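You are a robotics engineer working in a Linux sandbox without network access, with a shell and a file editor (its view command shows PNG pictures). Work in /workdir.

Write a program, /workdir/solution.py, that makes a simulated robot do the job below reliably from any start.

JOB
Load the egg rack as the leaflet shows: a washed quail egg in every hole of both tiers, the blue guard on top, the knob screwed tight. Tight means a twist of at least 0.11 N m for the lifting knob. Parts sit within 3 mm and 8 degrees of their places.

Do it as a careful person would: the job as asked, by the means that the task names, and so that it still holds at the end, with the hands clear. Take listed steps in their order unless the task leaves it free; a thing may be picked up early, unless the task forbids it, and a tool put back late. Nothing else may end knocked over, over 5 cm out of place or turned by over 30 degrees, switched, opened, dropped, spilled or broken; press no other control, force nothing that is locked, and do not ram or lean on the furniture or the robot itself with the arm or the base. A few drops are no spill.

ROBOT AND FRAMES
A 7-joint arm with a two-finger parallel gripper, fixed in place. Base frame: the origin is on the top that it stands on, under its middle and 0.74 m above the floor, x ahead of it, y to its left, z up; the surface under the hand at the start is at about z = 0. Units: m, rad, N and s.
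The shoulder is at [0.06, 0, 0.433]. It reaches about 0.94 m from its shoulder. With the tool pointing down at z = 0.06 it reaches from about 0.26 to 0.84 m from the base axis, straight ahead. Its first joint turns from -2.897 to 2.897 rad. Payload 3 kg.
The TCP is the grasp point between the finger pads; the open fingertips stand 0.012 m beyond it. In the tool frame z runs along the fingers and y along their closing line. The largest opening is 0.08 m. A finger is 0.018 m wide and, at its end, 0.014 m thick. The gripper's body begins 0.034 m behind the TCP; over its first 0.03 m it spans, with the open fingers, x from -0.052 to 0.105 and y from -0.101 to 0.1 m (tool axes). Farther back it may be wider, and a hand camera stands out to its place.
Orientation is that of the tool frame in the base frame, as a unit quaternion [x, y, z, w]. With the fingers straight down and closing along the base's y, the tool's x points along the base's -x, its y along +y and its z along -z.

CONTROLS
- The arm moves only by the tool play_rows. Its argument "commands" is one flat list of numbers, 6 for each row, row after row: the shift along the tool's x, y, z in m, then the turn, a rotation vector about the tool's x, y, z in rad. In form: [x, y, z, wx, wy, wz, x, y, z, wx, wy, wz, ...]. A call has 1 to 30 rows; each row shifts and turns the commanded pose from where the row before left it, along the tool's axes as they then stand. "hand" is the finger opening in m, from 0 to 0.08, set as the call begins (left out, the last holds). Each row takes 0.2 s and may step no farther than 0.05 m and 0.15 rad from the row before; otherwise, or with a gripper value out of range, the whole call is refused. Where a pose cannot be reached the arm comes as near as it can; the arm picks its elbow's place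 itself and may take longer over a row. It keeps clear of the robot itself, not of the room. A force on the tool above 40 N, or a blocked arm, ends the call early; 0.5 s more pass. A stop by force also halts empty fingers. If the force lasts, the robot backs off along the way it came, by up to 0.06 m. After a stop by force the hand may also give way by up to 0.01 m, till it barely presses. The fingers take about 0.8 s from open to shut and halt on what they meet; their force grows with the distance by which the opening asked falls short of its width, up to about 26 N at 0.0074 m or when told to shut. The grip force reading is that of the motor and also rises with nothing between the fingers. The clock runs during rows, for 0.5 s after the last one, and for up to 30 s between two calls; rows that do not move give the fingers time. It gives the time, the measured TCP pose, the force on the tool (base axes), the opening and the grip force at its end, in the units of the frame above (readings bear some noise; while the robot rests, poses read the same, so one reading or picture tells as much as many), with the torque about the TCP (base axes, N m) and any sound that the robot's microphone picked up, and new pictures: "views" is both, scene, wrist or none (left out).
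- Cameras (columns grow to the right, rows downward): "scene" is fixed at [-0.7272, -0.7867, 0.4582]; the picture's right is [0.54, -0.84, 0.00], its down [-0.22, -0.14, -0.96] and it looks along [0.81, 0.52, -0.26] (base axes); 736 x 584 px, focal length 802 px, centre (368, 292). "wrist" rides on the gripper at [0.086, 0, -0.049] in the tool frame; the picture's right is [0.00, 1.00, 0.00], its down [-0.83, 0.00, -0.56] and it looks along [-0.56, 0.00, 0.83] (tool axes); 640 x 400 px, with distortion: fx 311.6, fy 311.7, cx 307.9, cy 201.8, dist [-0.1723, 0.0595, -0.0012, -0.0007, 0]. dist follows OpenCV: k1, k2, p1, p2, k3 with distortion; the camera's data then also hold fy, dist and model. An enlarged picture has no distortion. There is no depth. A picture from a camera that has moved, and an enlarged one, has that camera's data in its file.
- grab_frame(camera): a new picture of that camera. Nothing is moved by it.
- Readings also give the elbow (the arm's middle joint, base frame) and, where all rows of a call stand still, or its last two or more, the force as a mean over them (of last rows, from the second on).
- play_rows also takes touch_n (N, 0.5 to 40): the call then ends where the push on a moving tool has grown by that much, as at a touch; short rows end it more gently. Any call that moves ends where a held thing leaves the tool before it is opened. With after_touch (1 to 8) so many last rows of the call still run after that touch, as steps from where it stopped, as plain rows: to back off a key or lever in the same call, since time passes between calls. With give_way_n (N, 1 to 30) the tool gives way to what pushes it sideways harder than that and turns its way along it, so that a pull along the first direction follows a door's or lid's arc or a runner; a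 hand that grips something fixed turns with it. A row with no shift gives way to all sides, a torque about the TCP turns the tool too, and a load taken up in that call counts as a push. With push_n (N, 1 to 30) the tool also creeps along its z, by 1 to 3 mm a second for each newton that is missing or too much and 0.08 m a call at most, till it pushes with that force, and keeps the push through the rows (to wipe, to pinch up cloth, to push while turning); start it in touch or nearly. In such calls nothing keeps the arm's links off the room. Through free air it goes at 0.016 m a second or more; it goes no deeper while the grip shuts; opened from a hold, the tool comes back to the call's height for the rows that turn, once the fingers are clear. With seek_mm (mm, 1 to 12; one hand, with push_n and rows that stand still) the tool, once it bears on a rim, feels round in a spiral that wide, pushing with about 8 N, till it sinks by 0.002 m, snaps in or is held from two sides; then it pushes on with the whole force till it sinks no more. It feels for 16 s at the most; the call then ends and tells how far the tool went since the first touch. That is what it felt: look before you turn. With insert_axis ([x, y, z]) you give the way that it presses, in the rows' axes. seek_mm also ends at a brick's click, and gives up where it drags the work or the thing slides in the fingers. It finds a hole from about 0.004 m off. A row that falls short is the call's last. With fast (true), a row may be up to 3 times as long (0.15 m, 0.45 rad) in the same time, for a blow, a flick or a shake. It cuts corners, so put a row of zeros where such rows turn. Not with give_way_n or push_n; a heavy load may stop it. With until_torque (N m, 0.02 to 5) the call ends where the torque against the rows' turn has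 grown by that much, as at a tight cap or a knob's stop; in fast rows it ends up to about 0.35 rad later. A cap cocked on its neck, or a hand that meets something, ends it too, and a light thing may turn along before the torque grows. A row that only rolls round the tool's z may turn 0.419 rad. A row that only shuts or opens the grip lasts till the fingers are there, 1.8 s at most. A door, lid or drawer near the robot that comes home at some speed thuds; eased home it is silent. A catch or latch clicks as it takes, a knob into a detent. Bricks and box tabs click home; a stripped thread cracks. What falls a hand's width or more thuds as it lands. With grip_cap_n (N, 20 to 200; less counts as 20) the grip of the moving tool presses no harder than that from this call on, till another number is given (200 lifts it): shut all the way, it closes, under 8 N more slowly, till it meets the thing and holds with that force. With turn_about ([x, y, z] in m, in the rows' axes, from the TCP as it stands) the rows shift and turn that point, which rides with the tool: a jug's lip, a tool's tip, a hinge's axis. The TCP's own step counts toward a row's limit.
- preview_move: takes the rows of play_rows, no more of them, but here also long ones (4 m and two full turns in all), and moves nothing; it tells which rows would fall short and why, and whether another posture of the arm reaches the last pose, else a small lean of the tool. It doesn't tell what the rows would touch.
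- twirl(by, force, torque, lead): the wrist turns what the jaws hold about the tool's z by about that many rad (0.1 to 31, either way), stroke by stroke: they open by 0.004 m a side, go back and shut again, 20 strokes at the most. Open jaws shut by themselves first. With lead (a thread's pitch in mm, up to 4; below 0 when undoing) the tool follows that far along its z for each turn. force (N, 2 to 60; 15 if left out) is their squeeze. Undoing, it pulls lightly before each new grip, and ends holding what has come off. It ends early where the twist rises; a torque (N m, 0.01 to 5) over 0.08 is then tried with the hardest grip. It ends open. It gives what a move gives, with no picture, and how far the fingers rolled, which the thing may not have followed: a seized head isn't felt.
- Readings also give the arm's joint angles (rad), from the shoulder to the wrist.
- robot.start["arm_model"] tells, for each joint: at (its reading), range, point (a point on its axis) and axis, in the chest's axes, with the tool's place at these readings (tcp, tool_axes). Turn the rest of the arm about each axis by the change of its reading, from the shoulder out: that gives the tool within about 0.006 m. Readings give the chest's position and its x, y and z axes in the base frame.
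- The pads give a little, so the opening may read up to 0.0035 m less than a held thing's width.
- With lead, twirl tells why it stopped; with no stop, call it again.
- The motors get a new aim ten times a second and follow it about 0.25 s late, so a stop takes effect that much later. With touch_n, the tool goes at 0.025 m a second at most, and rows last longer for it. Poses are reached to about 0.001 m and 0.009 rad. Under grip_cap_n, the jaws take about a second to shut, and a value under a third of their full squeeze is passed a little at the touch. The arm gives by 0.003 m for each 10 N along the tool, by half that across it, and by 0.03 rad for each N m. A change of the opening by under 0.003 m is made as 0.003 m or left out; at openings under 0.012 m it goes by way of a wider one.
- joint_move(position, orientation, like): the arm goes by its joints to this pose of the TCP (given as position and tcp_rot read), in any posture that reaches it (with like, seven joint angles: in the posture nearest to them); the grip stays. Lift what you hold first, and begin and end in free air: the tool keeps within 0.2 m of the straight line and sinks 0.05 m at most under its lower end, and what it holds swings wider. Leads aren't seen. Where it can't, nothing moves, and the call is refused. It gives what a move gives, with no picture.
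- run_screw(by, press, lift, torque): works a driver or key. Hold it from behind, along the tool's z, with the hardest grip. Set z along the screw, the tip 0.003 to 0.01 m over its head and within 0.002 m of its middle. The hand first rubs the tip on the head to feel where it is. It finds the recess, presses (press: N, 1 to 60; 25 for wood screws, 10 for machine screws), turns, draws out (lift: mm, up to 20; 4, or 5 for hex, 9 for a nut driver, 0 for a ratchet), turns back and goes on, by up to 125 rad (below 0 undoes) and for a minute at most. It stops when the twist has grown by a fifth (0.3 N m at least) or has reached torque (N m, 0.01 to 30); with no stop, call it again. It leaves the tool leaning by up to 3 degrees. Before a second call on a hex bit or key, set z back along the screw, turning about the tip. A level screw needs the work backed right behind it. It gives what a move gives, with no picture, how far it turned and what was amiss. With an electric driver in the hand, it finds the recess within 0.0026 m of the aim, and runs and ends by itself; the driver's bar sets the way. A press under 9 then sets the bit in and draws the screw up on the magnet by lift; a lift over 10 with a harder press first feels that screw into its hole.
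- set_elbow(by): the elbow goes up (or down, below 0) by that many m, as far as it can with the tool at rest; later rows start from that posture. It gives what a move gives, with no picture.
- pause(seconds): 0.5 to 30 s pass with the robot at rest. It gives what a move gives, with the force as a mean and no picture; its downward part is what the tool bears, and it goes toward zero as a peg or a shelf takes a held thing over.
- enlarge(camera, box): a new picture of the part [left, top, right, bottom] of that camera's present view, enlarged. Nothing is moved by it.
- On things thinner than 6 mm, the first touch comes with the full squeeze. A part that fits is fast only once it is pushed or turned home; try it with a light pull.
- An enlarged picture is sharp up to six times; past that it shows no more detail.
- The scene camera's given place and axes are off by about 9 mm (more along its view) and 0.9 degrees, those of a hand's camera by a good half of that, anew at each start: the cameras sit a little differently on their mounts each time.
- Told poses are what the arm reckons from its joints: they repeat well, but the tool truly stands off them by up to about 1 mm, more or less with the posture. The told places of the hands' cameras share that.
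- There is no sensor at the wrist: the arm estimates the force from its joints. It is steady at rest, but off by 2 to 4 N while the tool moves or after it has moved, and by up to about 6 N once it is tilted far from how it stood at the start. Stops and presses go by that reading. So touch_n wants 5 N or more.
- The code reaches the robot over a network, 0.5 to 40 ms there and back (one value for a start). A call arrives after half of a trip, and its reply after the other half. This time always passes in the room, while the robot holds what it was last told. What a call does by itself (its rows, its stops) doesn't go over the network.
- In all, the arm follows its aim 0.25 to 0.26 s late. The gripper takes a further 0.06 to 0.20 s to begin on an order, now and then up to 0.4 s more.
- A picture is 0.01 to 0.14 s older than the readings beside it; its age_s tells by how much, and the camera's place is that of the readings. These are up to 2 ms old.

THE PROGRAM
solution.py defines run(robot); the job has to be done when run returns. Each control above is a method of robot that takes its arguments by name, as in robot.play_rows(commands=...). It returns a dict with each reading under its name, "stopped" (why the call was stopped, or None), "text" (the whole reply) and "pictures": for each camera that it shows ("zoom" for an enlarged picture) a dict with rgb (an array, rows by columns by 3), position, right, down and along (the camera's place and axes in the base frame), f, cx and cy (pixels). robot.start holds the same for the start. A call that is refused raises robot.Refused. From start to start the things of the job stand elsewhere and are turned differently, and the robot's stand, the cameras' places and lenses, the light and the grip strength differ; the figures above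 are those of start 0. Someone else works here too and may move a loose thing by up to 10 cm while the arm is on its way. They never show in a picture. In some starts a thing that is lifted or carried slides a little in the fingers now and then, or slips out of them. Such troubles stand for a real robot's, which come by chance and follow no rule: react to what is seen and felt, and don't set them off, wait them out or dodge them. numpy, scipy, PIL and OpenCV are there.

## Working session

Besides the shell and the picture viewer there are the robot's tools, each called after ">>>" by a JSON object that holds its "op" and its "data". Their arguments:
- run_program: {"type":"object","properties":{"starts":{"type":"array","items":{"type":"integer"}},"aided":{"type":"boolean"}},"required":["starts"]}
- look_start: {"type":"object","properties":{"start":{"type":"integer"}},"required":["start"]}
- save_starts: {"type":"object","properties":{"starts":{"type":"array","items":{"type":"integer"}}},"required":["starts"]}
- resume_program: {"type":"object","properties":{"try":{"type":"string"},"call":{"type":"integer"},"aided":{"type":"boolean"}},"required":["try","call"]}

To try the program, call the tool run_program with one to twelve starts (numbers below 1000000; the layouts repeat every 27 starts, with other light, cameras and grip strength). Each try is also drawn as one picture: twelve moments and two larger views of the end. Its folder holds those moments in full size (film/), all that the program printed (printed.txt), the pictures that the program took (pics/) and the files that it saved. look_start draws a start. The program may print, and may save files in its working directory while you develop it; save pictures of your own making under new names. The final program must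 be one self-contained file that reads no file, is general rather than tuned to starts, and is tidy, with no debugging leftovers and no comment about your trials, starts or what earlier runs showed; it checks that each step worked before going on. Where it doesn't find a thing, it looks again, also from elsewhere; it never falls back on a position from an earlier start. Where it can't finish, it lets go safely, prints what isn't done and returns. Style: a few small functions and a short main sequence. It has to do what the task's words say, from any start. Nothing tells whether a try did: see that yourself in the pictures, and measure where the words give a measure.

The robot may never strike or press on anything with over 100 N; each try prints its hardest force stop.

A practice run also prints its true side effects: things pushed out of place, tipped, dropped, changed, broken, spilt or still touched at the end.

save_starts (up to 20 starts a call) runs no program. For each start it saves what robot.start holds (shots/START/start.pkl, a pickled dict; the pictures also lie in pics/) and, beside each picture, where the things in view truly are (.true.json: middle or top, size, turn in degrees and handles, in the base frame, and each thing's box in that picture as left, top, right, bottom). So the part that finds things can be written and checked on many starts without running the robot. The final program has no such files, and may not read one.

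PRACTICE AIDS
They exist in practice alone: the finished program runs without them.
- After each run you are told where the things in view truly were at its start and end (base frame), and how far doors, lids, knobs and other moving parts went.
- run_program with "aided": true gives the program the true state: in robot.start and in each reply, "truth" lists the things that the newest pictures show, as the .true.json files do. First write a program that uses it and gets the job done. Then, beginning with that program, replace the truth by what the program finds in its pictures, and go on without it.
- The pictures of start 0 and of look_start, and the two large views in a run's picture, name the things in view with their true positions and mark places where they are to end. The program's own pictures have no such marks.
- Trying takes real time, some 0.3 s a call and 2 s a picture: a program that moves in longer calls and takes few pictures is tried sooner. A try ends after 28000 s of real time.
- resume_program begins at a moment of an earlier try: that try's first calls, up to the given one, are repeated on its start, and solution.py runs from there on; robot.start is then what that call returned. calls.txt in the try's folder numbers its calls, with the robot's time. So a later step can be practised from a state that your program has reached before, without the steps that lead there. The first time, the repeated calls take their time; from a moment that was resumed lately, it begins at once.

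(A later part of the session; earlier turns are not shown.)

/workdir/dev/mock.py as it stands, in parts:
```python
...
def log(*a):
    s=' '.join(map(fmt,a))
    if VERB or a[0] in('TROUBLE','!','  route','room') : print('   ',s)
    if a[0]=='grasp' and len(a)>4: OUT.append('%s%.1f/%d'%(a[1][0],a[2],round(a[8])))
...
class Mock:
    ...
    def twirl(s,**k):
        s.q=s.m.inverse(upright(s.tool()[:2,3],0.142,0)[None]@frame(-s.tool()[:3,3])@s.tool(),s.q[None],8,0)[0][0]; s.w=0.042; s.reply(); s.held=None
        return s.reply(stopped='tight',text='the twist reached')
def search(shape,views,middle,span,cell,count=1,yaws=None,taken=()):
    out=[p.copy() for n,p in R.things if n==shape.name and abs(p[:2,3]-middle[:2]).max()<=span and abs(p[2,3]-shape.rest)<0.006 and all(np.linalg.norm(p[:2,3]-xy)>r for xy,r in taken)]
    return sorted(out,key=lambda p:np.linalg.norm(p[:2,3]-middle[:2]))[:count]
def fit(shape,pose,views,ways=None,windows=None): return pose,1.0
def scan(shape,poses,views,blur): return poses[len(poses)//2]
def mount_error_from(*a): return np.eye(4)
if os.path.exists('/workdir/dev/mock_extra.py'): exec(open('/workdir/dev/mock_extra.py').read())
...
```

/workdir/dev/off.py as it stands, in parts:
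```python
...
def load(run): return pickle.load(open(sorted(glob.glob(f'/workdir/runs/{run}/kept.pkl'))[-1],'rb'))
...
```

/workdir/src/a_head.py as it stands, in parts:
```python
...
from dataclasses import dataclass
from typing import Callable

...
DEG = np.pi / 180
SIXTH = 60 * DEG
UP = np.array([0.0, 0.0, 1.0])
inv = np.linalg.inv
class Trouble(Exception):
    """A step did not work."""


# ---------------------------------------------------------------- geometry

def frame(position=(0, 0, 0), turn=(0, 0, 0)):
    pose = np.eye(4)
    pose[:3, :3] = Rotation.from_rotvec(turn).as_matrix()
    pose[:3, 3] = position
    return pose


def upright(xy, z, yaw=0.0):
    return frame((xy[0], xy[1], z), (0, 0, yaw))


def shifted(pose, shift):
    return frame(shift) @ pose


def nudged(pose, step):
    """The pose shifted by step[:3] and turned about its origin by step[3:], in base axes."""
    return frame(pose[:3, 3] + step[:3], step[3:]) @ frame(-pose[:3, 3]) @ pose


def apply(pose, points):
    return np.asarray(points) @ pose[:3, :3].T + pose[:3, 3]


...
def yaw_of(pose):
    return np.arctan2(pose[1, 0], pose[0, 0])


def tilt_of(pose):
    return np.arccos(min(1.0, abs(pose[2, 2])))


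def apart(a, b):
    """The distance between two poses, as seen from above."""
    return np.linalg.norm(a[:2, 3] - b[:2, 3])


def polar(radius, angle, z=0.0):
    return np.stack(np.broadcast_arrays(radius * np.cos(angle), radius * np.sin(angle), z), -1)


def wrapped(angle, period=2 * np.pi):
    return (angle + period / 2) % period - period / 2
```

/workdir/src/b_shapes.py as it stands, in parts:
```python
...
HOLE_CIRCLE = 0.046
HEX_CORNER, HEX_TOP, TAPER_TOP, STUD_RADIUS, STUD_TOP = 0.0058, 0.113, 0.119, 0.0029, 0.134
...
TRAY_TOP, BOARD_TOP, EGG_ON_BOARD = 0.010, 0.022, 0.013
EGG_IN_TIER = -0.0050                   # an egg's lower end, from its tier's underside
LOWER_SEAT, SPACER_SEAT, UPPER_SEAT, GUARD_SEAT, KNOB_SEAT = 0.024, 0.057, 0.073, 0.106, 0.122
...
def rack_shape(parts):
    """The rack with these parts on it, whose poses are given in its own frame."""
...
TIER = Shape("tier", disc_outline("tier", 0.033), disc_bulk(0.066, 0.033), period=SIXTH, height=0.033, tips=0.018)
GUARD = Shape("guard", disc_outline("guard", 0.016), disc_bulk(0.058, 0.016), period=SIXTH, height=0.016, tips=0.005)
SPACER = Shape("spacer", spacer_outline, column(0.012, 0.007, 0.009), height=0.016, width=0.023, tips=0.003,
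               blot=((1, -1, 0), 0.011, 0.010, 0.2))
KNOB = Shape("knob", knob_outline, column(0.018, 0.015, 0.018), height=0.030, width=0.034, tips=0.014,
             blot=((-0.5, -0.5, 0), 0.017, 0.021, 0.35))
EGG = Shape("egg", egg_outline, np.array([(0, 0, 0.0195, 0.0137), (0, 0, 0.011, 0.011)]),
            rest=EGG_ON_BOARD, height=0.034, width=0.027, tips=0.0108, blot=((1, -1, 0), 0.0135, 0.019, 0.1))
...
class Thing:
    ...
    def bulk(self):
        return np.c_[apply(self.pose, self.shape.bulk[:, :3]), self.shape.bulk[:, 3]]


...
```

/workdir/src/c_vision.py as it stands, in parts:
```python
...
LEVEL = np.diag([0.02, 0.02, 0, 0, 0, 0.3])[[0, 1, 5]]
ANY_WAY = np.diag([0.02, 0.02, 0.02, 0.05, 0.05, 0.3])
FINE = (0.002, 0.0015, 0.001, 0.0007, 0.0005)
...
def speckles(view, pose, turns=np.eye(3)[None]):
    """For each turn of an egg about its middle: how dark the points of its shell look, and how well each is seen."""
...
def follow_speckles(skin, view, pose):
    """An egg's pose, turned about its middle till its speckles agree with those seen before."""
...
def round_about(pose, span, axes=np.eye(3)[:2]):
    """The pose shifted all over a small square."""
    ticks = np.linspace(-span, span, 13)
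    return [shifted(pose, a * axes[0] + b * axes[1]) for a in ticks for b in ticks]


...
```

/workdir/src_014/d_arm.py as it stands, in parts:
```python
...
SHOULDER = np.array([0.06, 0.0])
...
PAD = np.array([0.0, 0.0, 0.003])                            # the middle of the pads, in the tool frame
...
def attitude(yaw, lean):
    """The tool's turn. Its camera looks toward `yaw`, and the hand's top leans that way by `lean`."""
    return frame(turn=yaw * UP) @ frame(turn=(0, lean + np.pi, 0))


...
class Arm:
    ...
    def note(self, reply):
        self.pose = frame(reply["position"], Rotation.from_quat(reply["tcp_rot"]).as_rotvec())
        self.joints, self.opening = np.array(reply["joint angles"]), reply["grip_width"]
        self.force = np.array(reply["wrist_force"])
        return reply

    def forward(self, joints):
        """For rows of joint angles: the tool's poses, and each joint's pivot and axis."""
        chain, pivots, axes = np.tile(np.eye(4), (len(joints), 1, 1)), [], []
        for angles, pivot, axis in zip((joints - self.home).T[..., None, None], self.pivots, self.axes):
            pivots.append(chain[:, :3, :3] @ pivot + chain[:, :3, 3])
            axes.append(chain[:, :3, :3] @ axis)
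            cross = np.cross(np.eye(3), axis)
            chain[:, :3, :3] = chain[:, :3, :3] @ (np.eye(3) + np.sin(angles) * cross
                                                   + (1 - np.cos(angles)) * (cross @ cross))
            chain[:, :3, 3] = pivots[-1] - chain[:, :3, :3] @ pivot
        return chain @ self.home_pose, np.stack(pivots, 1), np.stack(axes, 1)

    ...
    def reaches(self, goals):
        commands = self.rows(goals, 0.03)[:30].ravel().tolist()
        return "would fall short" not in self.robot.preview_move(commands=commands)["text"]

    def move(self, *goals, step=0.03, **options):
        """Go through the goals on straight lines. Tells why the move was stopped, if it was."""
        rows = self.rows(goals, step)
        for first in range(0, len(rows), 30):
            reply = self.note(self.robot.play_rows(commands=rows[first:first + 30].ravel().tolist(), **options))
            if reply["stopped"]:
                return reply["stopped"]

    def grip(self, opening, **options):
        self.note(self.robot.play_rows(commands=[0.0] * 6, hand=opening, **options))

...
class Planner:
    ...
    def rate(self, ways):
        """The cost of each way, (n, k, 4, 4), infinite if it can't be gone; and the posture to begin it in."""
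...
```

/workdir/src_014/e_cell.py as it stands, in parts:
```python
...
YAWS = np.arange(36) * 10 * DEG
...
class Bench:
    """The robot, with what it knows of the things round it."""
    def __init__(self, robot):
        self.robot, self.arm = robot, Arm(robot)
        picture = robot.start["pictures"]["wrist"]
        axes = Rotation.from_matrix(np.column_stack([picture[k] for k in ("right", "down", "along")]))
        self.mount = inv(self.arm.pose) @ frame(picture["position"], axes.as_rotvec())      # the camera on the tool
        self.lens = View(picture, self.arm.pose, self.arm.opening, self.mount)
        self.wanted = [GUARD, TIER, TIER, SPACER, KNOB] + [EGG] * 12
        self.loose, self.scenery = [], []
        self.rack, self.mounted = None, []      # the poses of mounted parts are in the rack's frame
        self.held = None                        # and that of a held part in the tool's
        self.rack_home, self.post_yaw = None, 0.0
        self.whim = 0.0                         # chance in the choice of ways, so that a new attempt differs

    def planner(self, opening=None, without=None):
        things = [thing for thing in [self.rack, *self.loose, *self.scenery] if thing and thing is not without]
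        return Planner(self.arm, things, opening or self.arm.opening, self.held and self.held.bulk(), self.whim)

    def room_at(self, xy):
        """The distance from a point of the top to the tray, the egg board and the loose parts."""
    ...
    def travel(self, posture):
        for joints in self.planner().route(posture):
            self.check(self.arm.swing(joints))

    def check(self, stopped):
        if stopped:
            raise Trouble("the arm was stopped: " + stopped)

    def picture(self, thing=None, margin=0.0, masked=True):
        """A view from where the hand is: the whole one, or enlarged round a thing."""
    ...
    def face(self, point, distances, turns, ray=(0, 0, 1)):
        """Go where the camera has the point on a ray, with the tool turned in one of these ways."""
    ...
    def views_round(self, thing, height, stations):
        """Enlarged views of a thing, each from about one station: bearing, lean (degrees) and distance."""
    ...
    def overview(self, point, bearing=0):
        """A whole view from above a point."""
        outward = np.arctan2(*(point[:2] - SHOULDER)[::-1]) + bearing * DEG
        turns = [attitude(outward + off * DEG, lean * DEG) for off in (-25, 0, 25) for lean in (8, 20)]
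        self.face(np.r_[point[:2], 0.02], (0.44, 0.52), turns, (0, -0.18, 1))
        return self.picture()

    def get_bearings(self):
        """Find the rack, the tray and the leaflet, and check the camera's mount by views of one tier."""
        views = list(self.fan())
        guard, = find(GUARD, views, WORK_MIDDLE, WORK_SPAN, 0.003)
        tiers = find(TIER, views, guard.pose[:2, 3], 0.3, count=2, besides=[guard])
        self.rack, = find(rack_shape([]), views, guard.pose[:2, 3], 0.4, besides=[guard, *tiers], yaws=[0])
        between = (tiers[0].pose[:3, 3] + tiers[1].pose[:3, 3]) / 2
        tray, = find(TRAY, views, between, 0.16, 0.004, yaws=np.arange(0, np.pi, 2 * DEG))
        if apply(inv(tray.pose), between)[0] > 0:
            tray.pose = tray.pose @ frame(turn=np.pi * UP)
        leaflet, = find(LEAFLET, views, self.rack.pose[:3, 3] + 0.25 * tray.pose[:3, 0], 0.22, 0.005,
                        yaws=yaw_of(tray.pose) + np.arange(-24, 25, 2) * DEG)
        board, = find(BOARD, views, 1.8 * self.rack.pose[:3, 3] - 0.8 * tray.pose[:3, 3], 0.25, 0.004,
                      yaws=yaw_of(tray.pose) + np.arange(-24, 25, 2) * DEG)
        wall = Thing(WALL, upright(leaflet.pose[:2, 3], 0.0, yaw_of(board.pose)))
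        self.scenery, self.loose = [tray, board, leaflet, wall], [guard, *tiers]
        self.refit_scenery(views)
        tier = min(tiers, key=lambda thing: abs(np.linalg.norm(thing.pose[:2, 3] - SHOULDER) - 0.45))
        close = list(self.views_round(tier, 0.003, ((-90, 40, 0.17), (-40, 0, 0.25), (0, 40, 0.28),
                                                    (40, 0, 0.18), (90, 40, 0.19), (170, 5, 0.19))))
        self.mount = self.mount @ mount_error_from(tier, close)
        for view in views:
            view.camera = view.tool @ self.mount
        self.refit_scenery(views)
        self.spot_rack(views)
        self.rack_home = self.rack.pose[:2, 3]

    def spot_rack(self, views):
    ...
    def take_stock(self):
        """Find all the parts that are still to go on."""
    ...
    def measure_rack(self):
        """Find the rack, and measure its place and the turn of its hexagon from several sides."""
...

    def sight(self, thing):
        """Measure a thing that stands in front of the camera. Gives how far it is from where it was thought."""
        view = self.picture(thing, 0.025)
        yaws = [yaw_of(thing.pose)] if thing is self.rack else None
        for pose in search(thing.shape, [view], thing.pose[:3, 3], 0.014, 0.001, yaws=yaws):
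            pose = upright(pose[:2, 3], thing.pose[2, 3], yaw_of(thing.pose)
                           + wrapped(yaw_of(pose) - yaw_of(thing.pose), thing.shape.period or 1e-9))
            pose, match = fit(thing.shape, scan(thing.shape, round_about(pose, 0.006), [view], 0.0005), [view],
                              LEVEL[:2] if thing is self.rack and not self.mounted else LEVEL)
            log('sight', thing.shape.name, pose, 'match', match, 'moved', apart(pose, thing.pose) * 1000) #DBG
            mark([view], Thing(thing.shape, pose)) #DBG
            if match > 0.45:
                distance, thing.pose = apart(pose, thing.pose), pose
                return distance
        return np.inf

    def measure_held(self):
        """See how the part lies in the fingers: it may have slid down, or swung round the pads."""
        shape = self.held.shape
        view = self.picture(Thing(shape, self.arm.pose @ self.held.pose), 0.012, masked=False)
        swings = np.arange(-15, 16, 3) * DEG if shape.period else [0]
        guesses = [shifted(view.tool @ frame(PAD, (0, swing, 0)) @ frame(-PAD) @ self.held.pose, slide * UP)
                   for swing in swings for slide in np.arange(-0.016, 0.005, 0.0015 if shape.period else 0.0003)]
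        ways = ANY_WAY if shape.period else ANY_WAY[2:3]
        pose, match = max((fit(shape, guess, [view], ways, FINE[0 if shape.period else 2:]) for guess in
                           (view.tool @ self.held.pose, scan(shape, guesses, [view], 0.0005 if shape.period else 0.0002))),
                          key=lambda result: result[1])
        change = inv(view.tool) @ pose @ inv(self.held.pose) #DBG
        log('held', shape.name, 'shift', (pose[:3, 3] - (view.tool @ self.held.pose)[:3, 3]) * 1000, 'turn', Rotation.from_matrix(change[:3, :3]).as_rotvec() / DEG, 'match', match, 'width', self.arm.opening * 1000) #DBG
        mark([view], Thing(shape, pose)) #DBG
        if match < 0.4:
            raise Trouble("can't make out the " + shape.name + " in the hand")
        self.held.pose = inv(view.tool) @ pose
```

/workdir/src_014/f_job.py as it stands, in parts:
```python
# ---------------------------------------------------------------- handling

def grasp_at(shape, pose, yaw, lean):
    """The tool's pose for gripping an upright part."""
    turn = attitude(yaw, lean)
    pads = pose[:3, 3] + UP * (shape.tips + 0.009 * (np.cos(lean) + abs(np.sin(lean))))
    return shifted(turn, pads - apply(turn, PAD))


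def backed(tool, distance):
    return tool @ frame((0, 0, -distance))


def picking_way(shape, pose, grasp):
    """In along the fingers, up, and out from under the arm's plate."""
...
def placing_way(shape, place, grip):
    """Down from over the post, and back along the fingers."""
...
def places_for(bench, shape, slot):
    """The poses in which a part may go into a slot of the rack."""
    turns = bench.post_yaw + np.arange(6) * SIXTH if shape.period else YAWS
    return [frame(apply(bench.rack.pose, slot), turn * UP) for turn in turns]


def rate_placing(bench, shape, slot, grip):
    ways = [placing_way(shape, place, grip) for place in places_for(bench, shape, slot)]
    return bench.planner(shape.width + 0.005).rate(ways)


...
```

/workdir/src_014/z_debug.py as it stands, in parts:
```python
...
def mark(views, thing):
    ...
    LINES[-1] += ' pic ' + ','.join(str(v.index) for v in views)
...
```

```bash
cd /workdir && cat > dev/ed.py <<'E'
def sub(f,a,b,n=1):
    f='/workdir/src/'+f; s=open(f).read(); assert s.count(a)>=1,(f,a); assert n!=1 or s.count(a)==1,(f,a,s.count(a)); open(f,'w').write(s.replace(a,b))
def between(f,a,b,new):
    f='/workdir/src/'+f; s=open(f).read(); assert s.count(a)==1,(f,a,s.count(a)); i=s.index(a); j=s.index(b,i+1) if b else len(s); open(f,'w').write(s[:i]+new+s[j:])
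E
python3 - <<'E'
exec(open('/workdir/dev/ed.py').read())
between('e_cell.py','    def sight(self, thing):',None,'''    def sight(self, thing):
        """Measure a thing that stands in front of the camera. Gives how far it is from where it was thought."""
        view = self.picture(thing, 0.025)
        yaws = [yaw_of(thing.pose)] if thing is self.rack else None
        for pose in [thing.pose] if thing.skin else search(thing.shape, [view], thing.pose[:3, 3], 0.014, 0.001, 1, yaws):
            turn = wrapped(yaw_of(pose) - yaw_of(thing.pose), thing.shape.period or 1e-9)
            pose = nudged(thing.pose, np.r_[pose[:2, 3] - thing.pose[:2, 3], 0, turn * UP])
            pose, match = fit(thing.shape, scan(thing.shape, round_about(pose, 0.006), [view], 0.0005), [view],
                              LEVEL[:2] if thing is self.rack and not self.mounted else LEVEL)
            log('sight', thing.shape.name, pose, 'match', match, 'moved', apart(pose, thing.pose) * 1000) #DBG
            mark([view], Thing(thing.shape, pose)) #DBG
            if match > 0.45:
                if thing.skin:
                    pose = follow_speckles(thing.skin, view, pose)
                elif thing.shape is EGG:
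                    thing.skin = speckles(view, pose)
                distance, thing.pose = apart(pose, thing.pose), pose
                return distance
        return np.inf

    def measure_held(self):
        """See how the part lies in the fingers: it may have slid along the pads, or swung round them."""
        shape, guess = self.held.shape, self.arm.pose @ self.held.pose
        view = self.picture(Thing(shape, guess), 0.012, masked=False)
        along, across = view.tool[:3, [0, 2]].T, view.tool[:3, 1]
        ways = np.vstack([np.c_[0.003 * along, 0 * along], np.r_[0, 0, 0, 0.02 * across]])
        ways = ANY_WAY if shape.period else ways[:2] if shape is EGG else ways
        pose, match = fit(shape, scan(shape, round_about(guess, 0.004, along), [view], 0.0003), [view], ways, FINE[2:])
        if match < 0.85 and shape is not EGG:
            guesses = [shifted(view.tool @ frame(PAD, (0, swing, 0)) @ frame(-PAD) @ self.held.pose,
                               slide * UP + drift * np.cross(across, UP))
                       for swing in np.arange(-18, 19, 3) * DEG for slide in np.arange(-0.016, 0.004, 0.0015)
                       for drift in np.arange(-0.004, 0.005, 0.002)]
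            pose, match = max((pose, match), fit(shape, scan(shape, guesses, [view], 0.0005), [view], ways),
                              key=lambda result: result[1])
        change = inv(view.tool) @ pose @ inv(self.held.pose) #DBG
        log('held', shape.name, 'shift', (pose[:3, 3] - guess[:3, 3]) * 1000, 'turn', Rotation.from_matrix(change[:3, :3]).as_rotvec() / DEG, 'match', match, 'width', self.arm.opening * 1000) #DBG
        mark([view], Thing(shape, pose)) #DBG
        if match < 0.4:
            raise Trouble("can't make out the " + shape.name + " in the hand")
        self.held.pose = inv(view.tool) @ pose

    def in_slot(self, slot):
        return next((part for part in self.mounted if np.linalg.norm(part.pose[:3, 3] - slot) < 0.01), None)

    def mount_part(self, part):
        self.wanted.remove(part.shape)
        if part.shape.period:
            self.rack.pose = upright(self.rack.pose[:2, 3], 0.0, self.post_yaw)
        self.mounted.append(Thing(part.shape, inv(self.rack.pose) @ part.pose, part.skin))
        self.rack.shape = rack_shape(self.mounted)

    def unmount(self, part):
        self.wanted.append(part.shape)
        self.mounted.remove(part)
        self.rack.shape = rack_shape(self.mounted)

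    def inspect(self, part):
        """The pose in which the camera finds a mounted part, from here or from elsewhere; None if it doesn't."""
        thing = Thing(part.shape, self.rack.pose @ part.pose)
        others = self.views_round(thing, 0.0, [(bearing, 15, 0.2) for bearing in (0, -90, 90)])
        for view in chain([self.picture(thing, 0.01)], others):
            pose, match = fit(thing.shape, scan(thing.shape, round_about(thing.pose, 0.003), [view], 0.0005), [view])
            log('placed', part.shape.name, (pose - thing.pose)[:3, 3] * 1000, match) #DBG
            mark([view], Thing(part.shape, pose)) #DBG
            if match > 0.45 and apart(pose, thing.pose) < 0.005:
                return follow_speckles(part.skin, view, pose) if part.skin else pose
''')
sub('a_head.py','from typing import','from itertools import chain\nfrom typing import')
sub('d_arm.py','chain, pivots, axes = np.tile','links, pivots, axes = np.tile')
s=open('/workdir/src/d_arm.py').read().replace('chain[','links[').replace('return chain @','return links @'); open('/workdir/src/d_arm.py','w').write(s)
sub('d_arm.py','''    def grip(self, opening, **options):''','''    def settle(self, goal):
        """Make up for what the last move fell short by."""
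        for _ in range(2):
            if apart(self.pose, goal) > 0.0003:
                before = (self.pose - goal)[:3, 3] * 1000 #DBG
                self.move(goal)
                log('  settle', before, (self.pose - goal)[:3, 3] * 1000) #DBG

    def grip(self, opening, **options):''')

between('f_job.py','def grasp_at(','def backed(','''def grasp_on(shape, turn, lean):
    """The tool's pose for gripping a part, in the part's frame."""
    tool = attitude(turn, lean)
    pads = UP * (shape.tips + 0.009 * (np.cos(lean) + abs(np.sin(lean))))
    return shifted(tool, pads - apply(tool, PAD))


''')
between('f_job.py','def rate_placing(',None,'''def rate_placing(bench, shape, slot, grip, without=None):
    ways = [placing_way(shape, place, grip) for place in places_for(bench, shape, slot)]
    return bench.planner(shape.width + 0.006, without).rate(ways)


def choose_grasp(bench, parts, slot, leans):
    """The part, and the way to take it, that is clearest both where it lies and at the rack."""
    best, shape = (np.inf,), parts[0].shape
    for lean in np.array(leans) * DEG:
        turns = np.arange(12) * 30 * DEG if shape.period else YAWS[::2]
        grasps = [grasp_on(shape, turn, lean) for turn in turns]
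        placing = [rate_placing(bench, shape, slot, inv(grasp), parts[0])[0].min() + extra
                   for grasp, extra in zip(grasps[:2 if shape.period else 1], (0, 0.3))]
        placing = np.resize(placing, len(turns)) + 2 * abs(lean - leans[0] * DEG)
        for part in (part for part in parts if placing.min() < best[0]):
            ways = [picking_way(shape, part.pose, part.pose @ grasp) for grasp in grasps]
            costs, postures = bench.planner(shape.opening, without=part).rate(ways)
            costs += placing
            k = costs.argmin()
            if costs[k] < best[0]:
                best = (costs[k], part, grasps[k], postures[k])
                more = (placing[k], part.pose, 'yaw', turns[k] / DEG, 'lean', lean / DEG, postures[k]) #DBG
    log('grasp', shape.name, *([best[0], *more] if len(best) > 1 else ['none'])) #DBG
    if len(best) == 1:
        raise Trouble("there is no clear way to take the " + shape.name)
    return best[1:]


def pick(bench, parts, slot, leans):
    arm, shape = bench.arm, parts[0].shape
    part, grasp, posture = choose_grasp(bench, parts, slot, leans)
    bench.travel(posture)
    if bench.sight(part) > 0.02:
        raise Lost("the " + shape.name + " is not where it was")
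    way = picking_way(shape, part.pose, part.pose @ grasp)
    if not arm.reaches(way):
        raise Trouble("the " + shape.name + " is out of reach")
    bench.check(arm.move(backed(way[2], 0.055), backed(way[2], 0.03), step=0.015, hand=shape.opening))
    if arm.move(way[2], step=0.005, touch_n=10):
        arm.move(way[1], way[0], step=0.015)
        raise Lost("something is in the way of the fingers")
    if shape is EGG:
        arm.settle(way[2])
    log('  at grasp', (arm.pose[:3, 3] - way[2][:3, 3]) * 1000, arm.force) #DBG
    grip = inv(arm.pose) @ part.pose
    grip[1, 3] -= apply(grip, shape.height / 2 * UP)[1]
    arm.grip(0.0, grip_cap_n=20 if shape is EGG else 200)
    log('  gripped', arm.opening * 1000, arm.force) #DBG
    if abs(arm.opening - shape.width + 0.001) > 0.003:
        arm.grip(max(shape.opening, arm.opening + 0.006))
        arm.move(way[1], way[0], step=0.015)
        raise Lost("the fingers missed the " + shape.name)
    bench.loose.remove(part)
    bench.held = Thing(shape, grip, part.skin)
    bench.check(arm.move(*way[3:], step=0.015))


def bring(bench, slot):
    """Carry the held part over its slot, and measure it and the rack there. Gives its place."""
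    arm, shape = bench.arm, bench.held.shape
    costs, postures = rate_placing(bench, shape, slot, bench.held.pose)
    k = costs.argmin()
    log('place', costs[k], postures[k]) #DBG
    if not np.isfinite(costs[k]):
        raise Trouble("there is no clear way to put the " + shape.name + " on")
    if shape is TIER:
        above = arm.forward(postures[k][None])[0][0]
        bench.face(apply(bench.rack.pose, 0.12 * UP), (0.17, 0.2, 0.24), [shifted(above, -above[:3, 3])])
    else:
        bench.travel(postures[k])
    if bench.sight(bench.rack) > 0.004:
        bench.measure_rack()
        raise Trouble("the rack is not where it was")
    if shape is TIER:
        bench.travel(postures[k])
    bench.measure_held()
    return places_for(bench, shape, slot)[k]


def lower(bench, place):
    """Set the held part down in its place, by touch."""
    arm, shape = bench.arm, bench.held.shape
    above, _, seat, *_ = placing_way(shape, place, bench.held.pose)
    bench.check(arm.move(above, step=0.01))
    near = shifted(place @ inv(bench.held.pose), (0.008 if shape is EGG else STUD_TOP + 0.008 - place[2, 3]) * UP)
    bench.check(arm.move(near, step=0.015))
    arm.settle(near)
    stopped = arm.move(shifted(seat, (0.004 if shape is KNOB else -0.0005) * UP), step=0.004, touch_n=8)
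    log('  lowered', (arm.pose[:3, 3] - seat[:3, 3]) * 1000, arm.force, bool(stopped)) #DBG
    if arm.pose[2, 3] > seat[2, 3] + (0.008 if shape is KNOB else 0.003):
        bench.picture() #DBG
        arm.move(shifted(arm.pose, (above[2, 3] - arm.pose[2, 3]) * UP), step=0.008)
        raise Trouble("the " + shape.name + " does not go down")


def screw(bench):
    """Turn the knob down its thread till it is tight."""
    arm, rolled = bench.arm, 0.0
    for _ in range(6):
        reply = arm.note(bench.robot.twirl(by=31, torque=KNOB_TORQUE, lead=1.0))
        rolled += reply["fingers rolled"]
        log('  twirl', arm.pose, rolled, reply['stopped']) #DBG
        if "torque asked for" in (reply["stopped"] or ""):
            break
    else:
        raise Trouble("the knob does not get tight")
    if rolled < 25:
        arm.note(bench.robot.twirl(by=-31, lead=-1.0))
        arm.move(shifted(arm.pose, 0.04 * UP), step=0.005)
        raise Trouble("the knob binds before it is down")


def let_go(bench, place):
    arm, part = bench.arm, bench.held
    way = placing_way(part.shape, place, part.pose)
    arm.grip(part.shape.opening)
    bench.held = None
    bench.mount_part(Thing(part.shape, place, part.skin))
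    bench.check(arm.move(backed(arm.pose, 0.015), step=0.005) or arm.move(*way[4:]))


def confirm(bench, part):
    """Check that a part sits in its place. An egg that doesn't counts as loose again."""
    pose = bench.inspect(part)
    if pose is None:
        if part.shape is EGG:
            bench.unmount(part)
        raise Lost("can't see the " + part.shape.name + " in its place")
    if part.shape is EGG and tilt_of(pose) > (5 + 0.6 * bench.attempt) * DEG:
        bench.unmount(part)
        bench.loose.append(Thing(EGG, pose, part.skin))
        raise Trouble("the egg stands askew")


def set_down(bench, xy, z):
    """Stand the held part on a free spot."""
    arm, part = bench.arm, bench.held
    places = [upright(xy, z, yaw) for yaw in YAWS[::2]]
    ways = [picking_way(part.shape, place, place @ inv(part.pose))[::-1] for place in places]
    costs, postures = bench.planner(part.shape.opening).rate(ways)
    if not np.isfinite(costs.min()):
        raise Trouble("there is no clear way to set the " + part.shape.name + " down")
    way = ways[costs.argmin()]
    bench.travel(postures[costs.argmin()])
    bench.check(arm.move(*way[1:3], step=0.015))
    arm.move(shifted(way[3], -0.002 * UP), step=0.004, touch_n=6)
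    arm.grip(part.shape.opening)
    bench.held = None
    bench.loose.append(Thing(part.shape, places[costs.argmin()]))
    bench.check(arm.move(*way[4:], step=0.015))


def make_room(bench):
    """Stand the rack a little farther out, if it is too near for the arm to get round it."""
    bench.measure_rack()
    arm, rack = bench.arm, bench.rack
    here = rack.pose[:2, 3]
    if np.linalg.norm(here - SHOULDER) > 0.305 or bench.rack_shifted:
        return
    needed = min(0.08, bench.room_at(here) - 0.002)
    spots = [xy for xy in here + polar(np.array([[0.02], [0.04]]), YAWS).reshape(-1, 3)[:, :2]
             if all(bench.room_at(point) > needed for point in np.linspace(here, xy, 5))]
    spot = max([here] + spots, key=lambda xy: min(np.linalg.norm(xy - SHOULDER), 0.33) - 0.2 * np.linalg.norm(xy - here))
    shift, ways = np.r_[spot - here, 0], []
    leans = np.repeat([0, 20, 40], 6) * DEG
    for lean, turn in zip(leans, np.arange(18) * SIXTH):
        grasp = rack.pose @ grasp_on(rack.shape, turn, lean)
        ways.append([backed(grasp, 0.06), grasp, shifted(grasp, 0.005 * UP), shifted(grasp, 0.005 * UP + shift),
                     shifted(grasp, shift), backed(shifted(grasp, shift), 0.06)])
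    costs, postures = bench.planner(0.035, without=rack).rate(ways)
    k = np.argmin(costs + leans)
    log('room', here * 1000, spot * 1000, costs[k], leans[k] / DEG, postures[k]) #DBG
    if not np.isfinite(costs[k]) or not shift.any():
        return
    bench.travel(postures[k])
    if bench.sight(rack) > 0.003:
        raise Trouble("the rack is not where it was")
    bench.check(arm.move(ways[k][1], step=0.005, touch_n=10, hand=0.035))
    arm.grip(0.0, grip_cap_n=200)
    bench.rack_shifted = True
    log('  gripped', arm.opening * 1000, arm.force) #DBG
    if not arm.move(*ways[k][2:4], step=0.005):
        arm.move(ways[k][4], step=0.002)
    arm.grip(0.035)
    bench.check(arm.move(backed(arm.pose, 0.06), step=0.015))
    bench.measure_rack()


def put_on(bench, shape, slot, leans):
    if not bench.held and not bench.in_slot(slot):
        parts = [part for part in bench.loose if part.shape is shape]
        place = frame(apply(bench.rack.pose, slot))
        pick(bench, [part for part in parts if apart(part.pose, place) < 0.01] or parts, slot, leans)
    if bench.held and shape is KNOB and tilt_of(bench.held.pose) > 0.1:
        set_down(bench, apply(bench.scenery[0].pose, (0.0, 0.07, 0))[:2], TRAY_TOP)
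        pick(bench, bench.loose[-1:], slot, leans)
    if bench.held:
        place = bring(bench, slot)
        lower(bench, place)
        if shape is KNOB:
            screw(bench)
        let_go(bench, place)
    confirm(bench, bench.in_slot(slot))


def recover(bench, trouble):
    """Get clear of the work, and look again."""
    arm = bench.arm
    bench.picture() #DBG
    dropped = bench.held and abs(arm.opening - bench.held.shape.width) > 0.008
    if dropped:
        bench.held = None
    if not bench.held and (dropped or isinstance(trouble, Lost)):
        arm.grip(max(0.035, arm.opening))
        bench.take_stock()


def persist(bench, step, *arguments):
    last = None
    for bench.attempt in range(5):
        try:
            if last:
                recover(bench, last)
            return step(bench, *arguments)
        except Trouble as trouble:
            log('TROUBLE', str(trouble)) #DBG
            last = trouble
    raise last


def fill_tier(bench, level, leans):
    outward = np.arctan2(*(bench.rack.pose[:2, 3] - SHOULDER)[::-1])
    nearest = round((outward - yaw_of(bench.rack.pose)) / SIXTH) + 3
    for hole in nearest + np.array([0, 1, -1, 2, -2, 3]):
        persist(bench, put_on, EGG, polar(HOLE_CIRCLE, hole * SIXTH, level + EGG_IN_TIER), leans)


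def run(robot):
    bench = Bench(robot)
    bench.arm.move(shifted(bench.arm.pose, (0.42 - bench.arm.pose[2, 3]) * UP))
    bench.get_bearings()
    bench.take_stock()
    persist(bench, make_room)
    persist(bench, put_on, TIER, LOWER_SEAT * UP, (45, 0))
    fill_tier(bench, LOWER_SEAT, (10, 20, 30, 45))
    persist(bench, put_on, SPACER, SPACER_SEAT * UP, (45, 0))
    persist(bench, put_on, TIER, UPPER_SEAT * UP, (45, 0))
    fill_tier(bench, UPPER_SEAT, (0, 10, 20, 30, 45))
    persist(bench, put_on, GUARD, GUARD_SEAT * UP, (0,))
    persist(bench, put_on, KNOB, KNOB_SEAT * UP, (0, 40))
    bench.overview(bench.rack.pose[:3, 3])




''')
sub('a_head.py','''    """A step did not work."""
''','''    """A step did not work."""


class Lost(Trouble):
    """A part is not where it was thought to be."""
''')
sub('e_cell.py','''        self.rack_home, self.post_yaw = None, 0.0
        self.whim = 0.0                         # chance in the choice of ways, so that a new attempt differs
''','''        self.rack_shifted, self.post_yaw = False, 0.0
        self.attempt = 0                        # later attempts at a step leave more of its way to chance
''')
sub('e_cell.py','self.held.bulk(), self.whim)','self.held.bulk(), 0.3 * self.attempt)')
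sub('e_cell.py','''        self.rack_home = self.rack.pose[:2, 3]
''','')
sub('f_job.py','''# ---------------------------------------------------------------- handling
''','''# ---------------------------------------------------------------- handling

KNOB_TORQUE = 0.16          # N m

''')
s=open('/workdir/dev/mock.py').read()
s=s.replace("return s.reply(stopped='tight',text='the twist reached')","return dict(s.reply(stopped='the torque asked for',text=''),**{'fingers rolled':36})").replace("def mount_error_from(*a)","def follow_speckles(skin,view,pose): return pose\ndef speckles(*a): return (1,)\ndef mount_error_from(*a)")
open('/workdir/dev/mock.py','w').write(s)
E
./build.sh; cat dev/mockall.sh; python3 dev/mock.py 014_start0 014_start7; python3 - <<'E'
import pickle
print(pickle.load(open('/workdir/runs/014_start1/kept.pkl','rb'))['start'].keys())
E
```

```text
1348 solution.py
#!/bin/bash
export OMP_NUM_THREADS=1; cd /workdir
printf '%s\n' ${@:-$(cat dev/layouts.txt)} | xargs -P2 -n1 sh -c 'python3 dev/mock.py $0 2>&1 | tail -14 > /tmp/mock_$0.txt; cat /tmp/mock_$0.txt'
    room [330.50 -95.50] [368.09 -109.18] 0.20 20.00 [-0.27 0.08 -0.02 2.78 -0.17 0.62 -0.14]
014_start0 calls 529 27s t0.8/45 e1.5/20 e1.1/10 e1.3/20 e0.9/10 e0.9/10 e1.4/10 s1.4/45 t0.9/45 e1.8/20 e1.3/10 e1.9/20 e1.4/10 e1.2/10 e1.7/0 g1.0/0 k1.1/0
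014_start7 calls 510 30s t0.8/45 e1.7/20 e1.6/20 e1.1/10 e0.9/10 e0.9/10 e1.5/10 s3.7/0 t0.5/45 e2.0/20 e2.0/20 e1.5/10 e1.4/10 e1.2/10 e1.9/10 g1.3/0 k0.8/0
dict_keys(['stopped', 'text', 'time', 'position', 'tcp_rot', 'wrist_force', 'ft_torque', 'grip_width', 'gripper_force', 'joint angles', 'elbow', 'chest position', 'chest axes', 'truth', 'pictures', 'arm_model'])
```

>>> {"op": "run_program", "data": {"starts": [0,3,4,9,10,11], "aided": true}}

```text
start 0: the program ran to its end; ended at 949 s after 685 calls; force stops 0; side effects: none; picture: runs/015_start0/film.png
truly, at the start (base frame, m): egg rack foot middle [0.339, -0.101, 0.067], turned -126.0 degrees; egg tier middle [0.151, -0.176, 0.027], turned -137.0 degrees; washed quail egg middle [0.489, 0.186, 0.03], turned -135.0 degrees; washed quail egg middle [0.453, 0.15, 0.03], turned -45.0 degrees; washed quail egg middle [0.416, 0.113, 0.03], turned 45.0 degrees; washed quail egg middle [0.379, 0.076, 0.03], turned 135.0 degrees; washed quail egg middle [0.526, 0.15, 0.03], turned -135.0 degrees; washed quail egg middle [0.489, 0.113, 0.03], turned -45.0 degrees; egg tier middle [0.034, -0.286, 0.027], turned -137.0 degrees; washed quail egg middle [0.453, 0.076, 0.03], turned 45.0 degrees; washed quail egg middle [0.416, 0.04, 0.03], turned 135.0 degrees; washed quail egg middle [0.563, 0.113, 0.03], turned -135.0 degrees; washed quail egg middle [0.526, 0.076, 0.03], turned -45.0 degrees; washed quail egg middle [0.489, 0.04, 0.03], turned 45.0 degrees; washed quail egg middle [0.452, 0.003, 0.03], turned 135.0 degrees; orange spacer middle [0.188, -0.359, 0.018], turned 49.0 degrees
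truly, at the end (base frame, m): egg rack foot middle [0.349, -0.101, 0.067], turned -125.0 degrees; egg tier middle [0.348, -0.102, 0.089], turned -70.0 degrees; washed quail egg middle [0.377, -0.066, 0.035], turned -154.0 degrees; washed quail egg middle [0.303, -0.093, 0.084], turned -72.0 degrees; washed quail egg middle [0.303, -0.095, 0.035], turned 163.0 degrees; washed quail egg middle [0.32, -0.137, 0.036], turned 54.0 degrees; washed quail egg middle [0.365, -0.144, 0.035], turned -153.0 degrees; washed quail egg middle [0.394, -0.108, 0.036], turned -86.0 degrees; egg tier middle [0.348, -0.101, 0.041], turned -9.0 degrees; washed quail egg middle [0.319, -0.137, 0.085], turned -8.0 degrees; washed quail egg middle [0.332, -0.059, 0.036], turned -161.0 degrees; washed quail egg middle [0.364, -0.145, 0.084], turned -163.0 degrees; washed quail egg middle [0.378, -0.066, 0.085], turned -8.0 degrees; washed quail egg middle [0.333, -0.058, 0.084], turned 101.0 degrees; washed quail egg middle [0.394, -0.11, 0.084], turned 60.0 degrees; blue egg guard middle [0.349, -0.101, 0.114], turned -130.0 degrees
mounted 17 real 533 s, cpu 66 s

start 3: the program ran to its end; ended at 835 s after 588 calls; force stops 0; side effects: none; picture: runs/015_start3/film.png
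truly, at the start (base frame, m): egg rack foot middle [0.463, 0.278, 0.067], turned -88.0 degrees; egg tier middle [0.641, 0.237, 0.027], turned 2.0 degrees; washed quail egg middle [0.165, 0.215, 0.03], turned 0.0 degrees; washed quail egg middle [0.217, 0.215, 0.03], turned 90.0 degrees; washed quail egg middle [0.268, 0.216, 0.03], turned -180.0 degrees; washed quail egg middle [0.321, 0.216, 0.03], turned -90.0 degrees; washed quail egg middle [0.165, 0.267, 0.03], turned 0.0 degrees; washed quail egg middle [0.216, 0.267, 0.03], turned 90.0 degrees; egg tier middle [0.801, 0.243, 0.027], turned 2.0 degrees; washed quail egg middle [0.268, 0.268, 0.03], turned 180.0 degrees; washed quail egg middle [0.32, 0.268, 0.03], turned -90.0 degrees; washed quail egg middle [0.164, 0.319, 0.03], turned 0.0 degrees; washed quail egg middle [0.216, 0.319, 0.03], turned 90.0 degrees; washed quail egg middle [0.268, 0.32, 0.03], turned 180.0 degrees; washed quail egg middle [0.32, 0.32, 0.03], turned -90.0 degrees; orange spacer middle [0.733, 0.377, 0.018], turned 102.0 degrees
truly, at the end (base frame, m): egg rack foot middle [0.463, 0.278, 0.067], turned -88.0 degrees; egg tier middle [0.463, 0.278, 0.041], turned 94.0 degrees; washed quail egg middle [0.501, 0.302, 0.085], turned -87.0 degrees; washed quail egg middle [0.503, 0.256, 0.084], turned 44.0 degrees; washed quail egg middle [0.501, 0.304, 0.036], turned -122.0 degrees; washed quail egg middle [0.466, 0.232, 0.036], turned -176.0 degrees; washed quail egg middle [0.461, 0.324, 0.085], turned 19.0 degrees; washed quail egg middle [0.422, 0.3, 0.085], turned 110.0 degrees; egg tier middle [0.463, 0.278, 0.089], turned 92.0 degrees; washed quail egg middle [0.464, 0.232, 0.085], turned 17.0 degrees; washed quail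 egg middle [0.423, 0.253, 0.085], turned -175.0 degrees; washed quail egg middle [0.504, 0.258, 0.036], turned -134.0 degrees; blue egg guard middle [0.463, 0.278, 0.114], turned -28.0 degrees; lifting knob middle [0.463, 0.278, 0.137], turned -78.0 degrees; green egg board middle [0.242, 0.27, 0.016], turned 0.0 degrees
mounted 17 real 493 s, cpu 60 s

start 4: the program ran to its end; ended at 839 s after 568 calls; force stops 0; side effects: none; picture: runs/015_start4/film.png
truly, at the start (base frame, m): egg rack foot middle [0.348, -0.081, 0.067], turned -145.0 degrees; egg tier middle [0.15, -0.176, 0.027], turned -137.0 degrees; washed quail egg middle [0.489, 0.186, 0.03], turned -135.0 degrees; washed quail egg middle [0.453, 0.15, 0.03], turned -45.0 degrees; washed quail egg middle [0.416, 0.113, 0.03], turned 45.0 degrees; washed quail egg middle [0.379, 0.076, 0.03], turned 135.0 degrees; washed quail egg middle [0.526, 0.15, 0.03], turned -135.0 degrees; washed quail egg middle [0.489, 0.113, 0.03], turned -45.0 degrees; egg tier middle [0.034, -0.286, 0.027], turned -137.0 degrees; washed quail egg middle [0.453, 0.076, 0.03], turned 45.0 degrees; washed quail egg middle [0.416, 0.04, 0.03], turned 135.0 degrees; washed quail egg middle [0.563, 0.113, 0.03], turned -135.0 degrees; washed quail egg middle [0.526, 0.076, 0.03], turned -45.0 degrees; washed quail egg middle [0.489, 0.04, 0.03], turned 45.0 degrees; washed quail egg middle [0.452, 0.003, 0.03], turned 135.0 degrees; orange spacer middle [0.15, -0.338, 0.018], turned -134.0 degrees
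truly, at the end (base frame, m): egg rack foot middle [0.37, -0.11, 0.067], turned -152.0 degrees; egg tier middle [0.369, -0.11, 0.089], turned -94.0 degrees; washed quail egg middle [0.331, -0.084, 0.084], turned 28.0 degrees; washed quail egg middle [0.331, -0.084, 0.036], turned -122.0 degrees; washed quail egg middle [0.328, -0.13, 0.036], turned 57.0 degrees; washed quail egg middle [0.366, -0.156, 0.036], turned 174.0 degrees; egg tier middle [0.37, -0.11, 0.041], turned -154.0 degrees; washed quail egg middle [0.328, -0.13, 0.085], turned -34.0 degrees; washed quail egg middle [0.372, -0.064, 0.085], turned -24.0 degrees; washed quail egg middle [0.366, -0.155, 0.085], turned -74.0 degrees; washed quail egg middle [0.411, -0.089, 0.085], turned 90.0 degrees; washed quail egg middle [0.407, -0.135, 0.085], turned 178.0 degrees; blue egg guard middle [0.369, -0.11, 0.114], turned -94.0 degrees; lifting knob middle [0.37, -0.11, 0.137], turned -16.0 degrees; egg rack leaflet middle [0.567, -0.311, 0.133], turned -131.0 degrees; green egg board middle [0.473, 0.089, 0.016], turned -135.0 degrees
mounted 17 real 466 s, cpu 62 s

start 9: the program ran to its end; ended at 807 s after 556 calls; force stops 0; side effects: none; picture: runs/015_start9/film.png
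truly, at the start (base frame, m): egg rack foot middle [0.376, -0.063, 0.067], turned -135.0 degrees; egg tier middle [0.213, -0.148, 0.027], turned -138.0 degrees; washed quail egg middle [0.527, 0.225, 0.03], turned -136.0 degrees; washed quail egg middle [0.49, 0.189, 0.03], turned -46.0 degrees; washed quail egg middle [0.453, 0.153, 0.03], turned 44.0 degrees; washed quail egg middle [0.416, 0.117, 0.03], turned 134.0 degrees; washed quail egg middle [0.564, 0.188, 0.03], turned -136.0 degrees; washed quail egg middle [0.526, 0.152, 0.03], turned -46.0 degrees; egg tier middle [0.094, -0.255, 0.027], turned -138.0 degrees; washed quail egg middle [0.489, 0.116, 0.03], turned 44.0 degrees; washed quail egg middle [0.452, 0.08, 0.03], turned 134.0 degrees; washed quail egg middle [0.6, 0.151, 0.03], turned -136.0 degrees; washed quail egg middle [0.563, 0.115, 0.03], turned -46.0 degrees; washed quail egg middle [0.526, 0.079, 0.03], turned 44.0 degrees; washed quail egg middle [0.488, 0.042, 0.03], turned 134.0 degrees; orange spacer middle [0.233, -0.306, 0.018], turned -82.0 degrees
truly, at the end (base frame, m): egg rack foot middle [0.363, -0.065, 0.067], turned -175.0 degrees; egg tier middle [0.363, -0.065, 0.089], turned -178.0 degrees; washed quail egg middle [0.317, -0.067, 0.085], turned 61.0 degrees; washed quail egg middle [0.318, -0.069, 0.036], turned -3.0 degrees; washed quail egg middle [0.339, -0.026, 0.084], turned 45.0 degrees; washed quail egg middle [0.344, -0.106, 0.035], turned -119.0 degrees; egg tier middle [0.363, -0.065, 0.041], turned -115.0 degrees; washed quail egg middle [0.409, -0.063, 0.085], turned -108.0 degrees; washed quail egg middle [0.388, -0.104, 0.084], turned -98.0 degrees; washed quail egg middle [0.385, -0.024, 0.084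], turned 87.0 degrees; washed quail egg middle [0.342, -0.105, 0.084], turned 88.0 degrees; blue egg guard middle [0.364, -0.065, 0.114], turned -177.0 degrees; lifting knob middle [0.363, -0.065, 0.137], turned 30.0 degrees; egg rack leaflet middle [0.67, -0.188, 0.133], turned -131.0 degrees; green egg board middle [0.511, 0.13, 0.016], turned -136.0 degrees
mounted 17 real 454 s, cpu 59 s

start 10: the program ran to its end; ended at 325 s after 269 calls; force stops 0; side effects: none; picture: runs/015_start10/film.png
truly, at the start (base frame, m): egg rack foot middle [0.385, 0.13, 0.067], turned 22.0 degrees; egg tier middle [0.228, -0.074, 0.027], turned -94.0 degrees; washed quail egg middle [0.214, 0.428, 0.03], turned -90.0 degrees; washed quail egg middle [0.214, 0.376, 0.03], turned 0.0 degrees; washed quail egg middle [0.214, 0.324, 0.03], turned 90.0 degrees; washed quail egg middle [0.214, 0.272, 0.03], turned 180.0 degrees; washed quail egg middle [0.266, 0.428, 0.03], turned -90.0 degrees; washed quail egg middle [0.266, 0.376, 0.03], turned 0.0 degrees; egg tier middle [0.217, -0.234, 0.027], turned -94.0 degrees; washed quail egg middle [0.266, 0.324, 0.03], turned 90.0 degrees; washed quail egg middle [0.266, 0.272, 0.03], turned 180.0 degrees; washed quail egg middle [0.318, 0.428, 0.03], turned -90.0 degrees; washed quail egg middle [0.318, 0.376, 0.03], turned 0.0 degrees; washed quail egg middle [0.318, 0.324, 0.03], turned 90.0 degrees; washed quail egg middle [0.318, 0.272, 0.03], turned 180.0 degrees; orange spacer middle [0.404, -0.219, 0.018], turned 19.0 degrees
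truly, at the end (base frame, m): egg rack foot middle [0.385, 0.13, 0.067], turned 22.0 degrees; egg tier middle [0.228, -0.074, 0.027], turned -94.0 degrees; washed quail egg middle [0.376, 0.085, 0.036], turned 136.0 degrees; washed quail egg middle [0.351, 0.161, 0.036], turned 51.0 degrees; washed quail egg middle [0.419, 0.099, 0.036], turned 58.0 degrees; washed quail egg middle [0.214, 0.272, 0.03], turned 179.0 degrees; washed quail egg middle [0.341, 0.115, 0.036], turned 18.0 degrees; washed quail egg middle [0.394, 0.175, 0.035], turned -31.0 degrees; egg tier middle [0.385, 0.13, 0.041], turned 18.0 degrees; washed quail egg middle [0.428, 0.145, 0.035], turned 100.0 degrees; washed quail egg middle [0.266, 0.272, 0.03], turned 179.0 degrees; washed quail egg middle [0.317, 0.428, 0.03], turned -92.0 degrees; washed quail egg middle [0.317, 0.377, 0.03], turned -1.0 degrees; washed quail egg middle [0.317, 0.325, 0.03], turned 89.0 degrees; washed quail egg middle [0.318, 0.273, 0.03], turned 179.0 degrees; orange spacer middle [0.404, -0.219, 0.018], turned 19.0 degrees
Trouble("there is no clear way to take the " + shape.name)
<run_path>.Trouble: there is no clear way to take the spacer

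mounted 7 real 197 s, cpu 41 s

start 11: the program ran to its end; ended at 799 s after 544 calls; force stops 0; side effects: none; picture: runs/015_start11/film.png
truly, at the start (base frame, m): egg rack foot middle [0.339, -0.141, 0.067], turned -33.0 degrees; egg tier middle [0.134, -0.2, 0.027], turned -141.0 degrees; washed quail egg middle [0.454, 0.151, 0.03], turned -135.0 degrees; washed quail egg middle [0.417, 0.114, 0.03], turned -45.0 degrees; washed quail egg middle [0.381, 0.078, 0.03], turned 45.0 degrees; washed quail egg middle [0.344, 0.041, 0.03], turned 135.0 degrees; washed quail egg middle [0.491, 0.114, 0.03], turned -135.0 degrees; washed quail egg middle [0.454, 0.078, 0.03], turned -45.0 degrees; egg tier middle [0.01, -0.301, 0.027], turned -141.0 degrees; washed quail egg middle [0.417, 0.041, 0.03], turned 45.0 degrees; washed quail egg middle [0.38, 0.004, 0.03], turned 135.0 degrees; washed quail egg middle [0.527, 0.078, 0.03], turned -135.0 degrees; washed quail egg middle [0.491, 0.041, 0.03], turned -45.0 degrees; washed quail egg middle [0.454, 0.004, 0.03], turned 45.0 degrees; washed quail egg middle [0.417, -0.033, 0.03], turned 135.0 degrees; orange spacer middle [0.125, -0.352, 0.018], turned 159.0 degrees
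truly, at the end (base frame, m): egg rack foot middle [0.333, -0.139, 0.067], turned -47.0 degrees; egg tier middle [0.333, -0.139, 0.089], turned -109.0 degrees; washed quail egg middle [0.303, -0.104, 0.085], turned 140.0 degrees; washed quail egg middle [0.288, -0.147, 0.085], turned -1.0 degrees; washed quail egg middle [0.378, -0.128, 0.036], turned -150.0 degrees; egg tier middle [0.333, -0.139, 0.041], turned -166.0 degrees; washed quail egg middle [0.302, -0.105, 0.035], turned -130.0 degrees; washed quail egg middle [0.346, -0.095, 0.036], turned -179.0 degrees; washed quail egg middle [0.318, -0.182, 0.084], turned -157.0 degrees; washed quail egg middle [0.378, -0.13, 0.085], turned -41.0 degrees; washed quail egg middle [0.348, -0.095, 0.085], turned 140.0 degrees; washed quail egg middle [0.363, -0.173, 0.085], turned 170.0 degrees; blue egg guard middle [0.333, -0.139, 0.114], turned -108.0 degrees; lifting knob middle [0.333, -0.139, 0.137], turned -136.0 degrees; egg rack leaflet middle [0.528, -0.327, 0.133], turned -134.0 degrees; green egg board middle [0.439, 0.056, 0.016], turned -135.0 degrees
mounted 17 real 451 s, cpu 59 s
```

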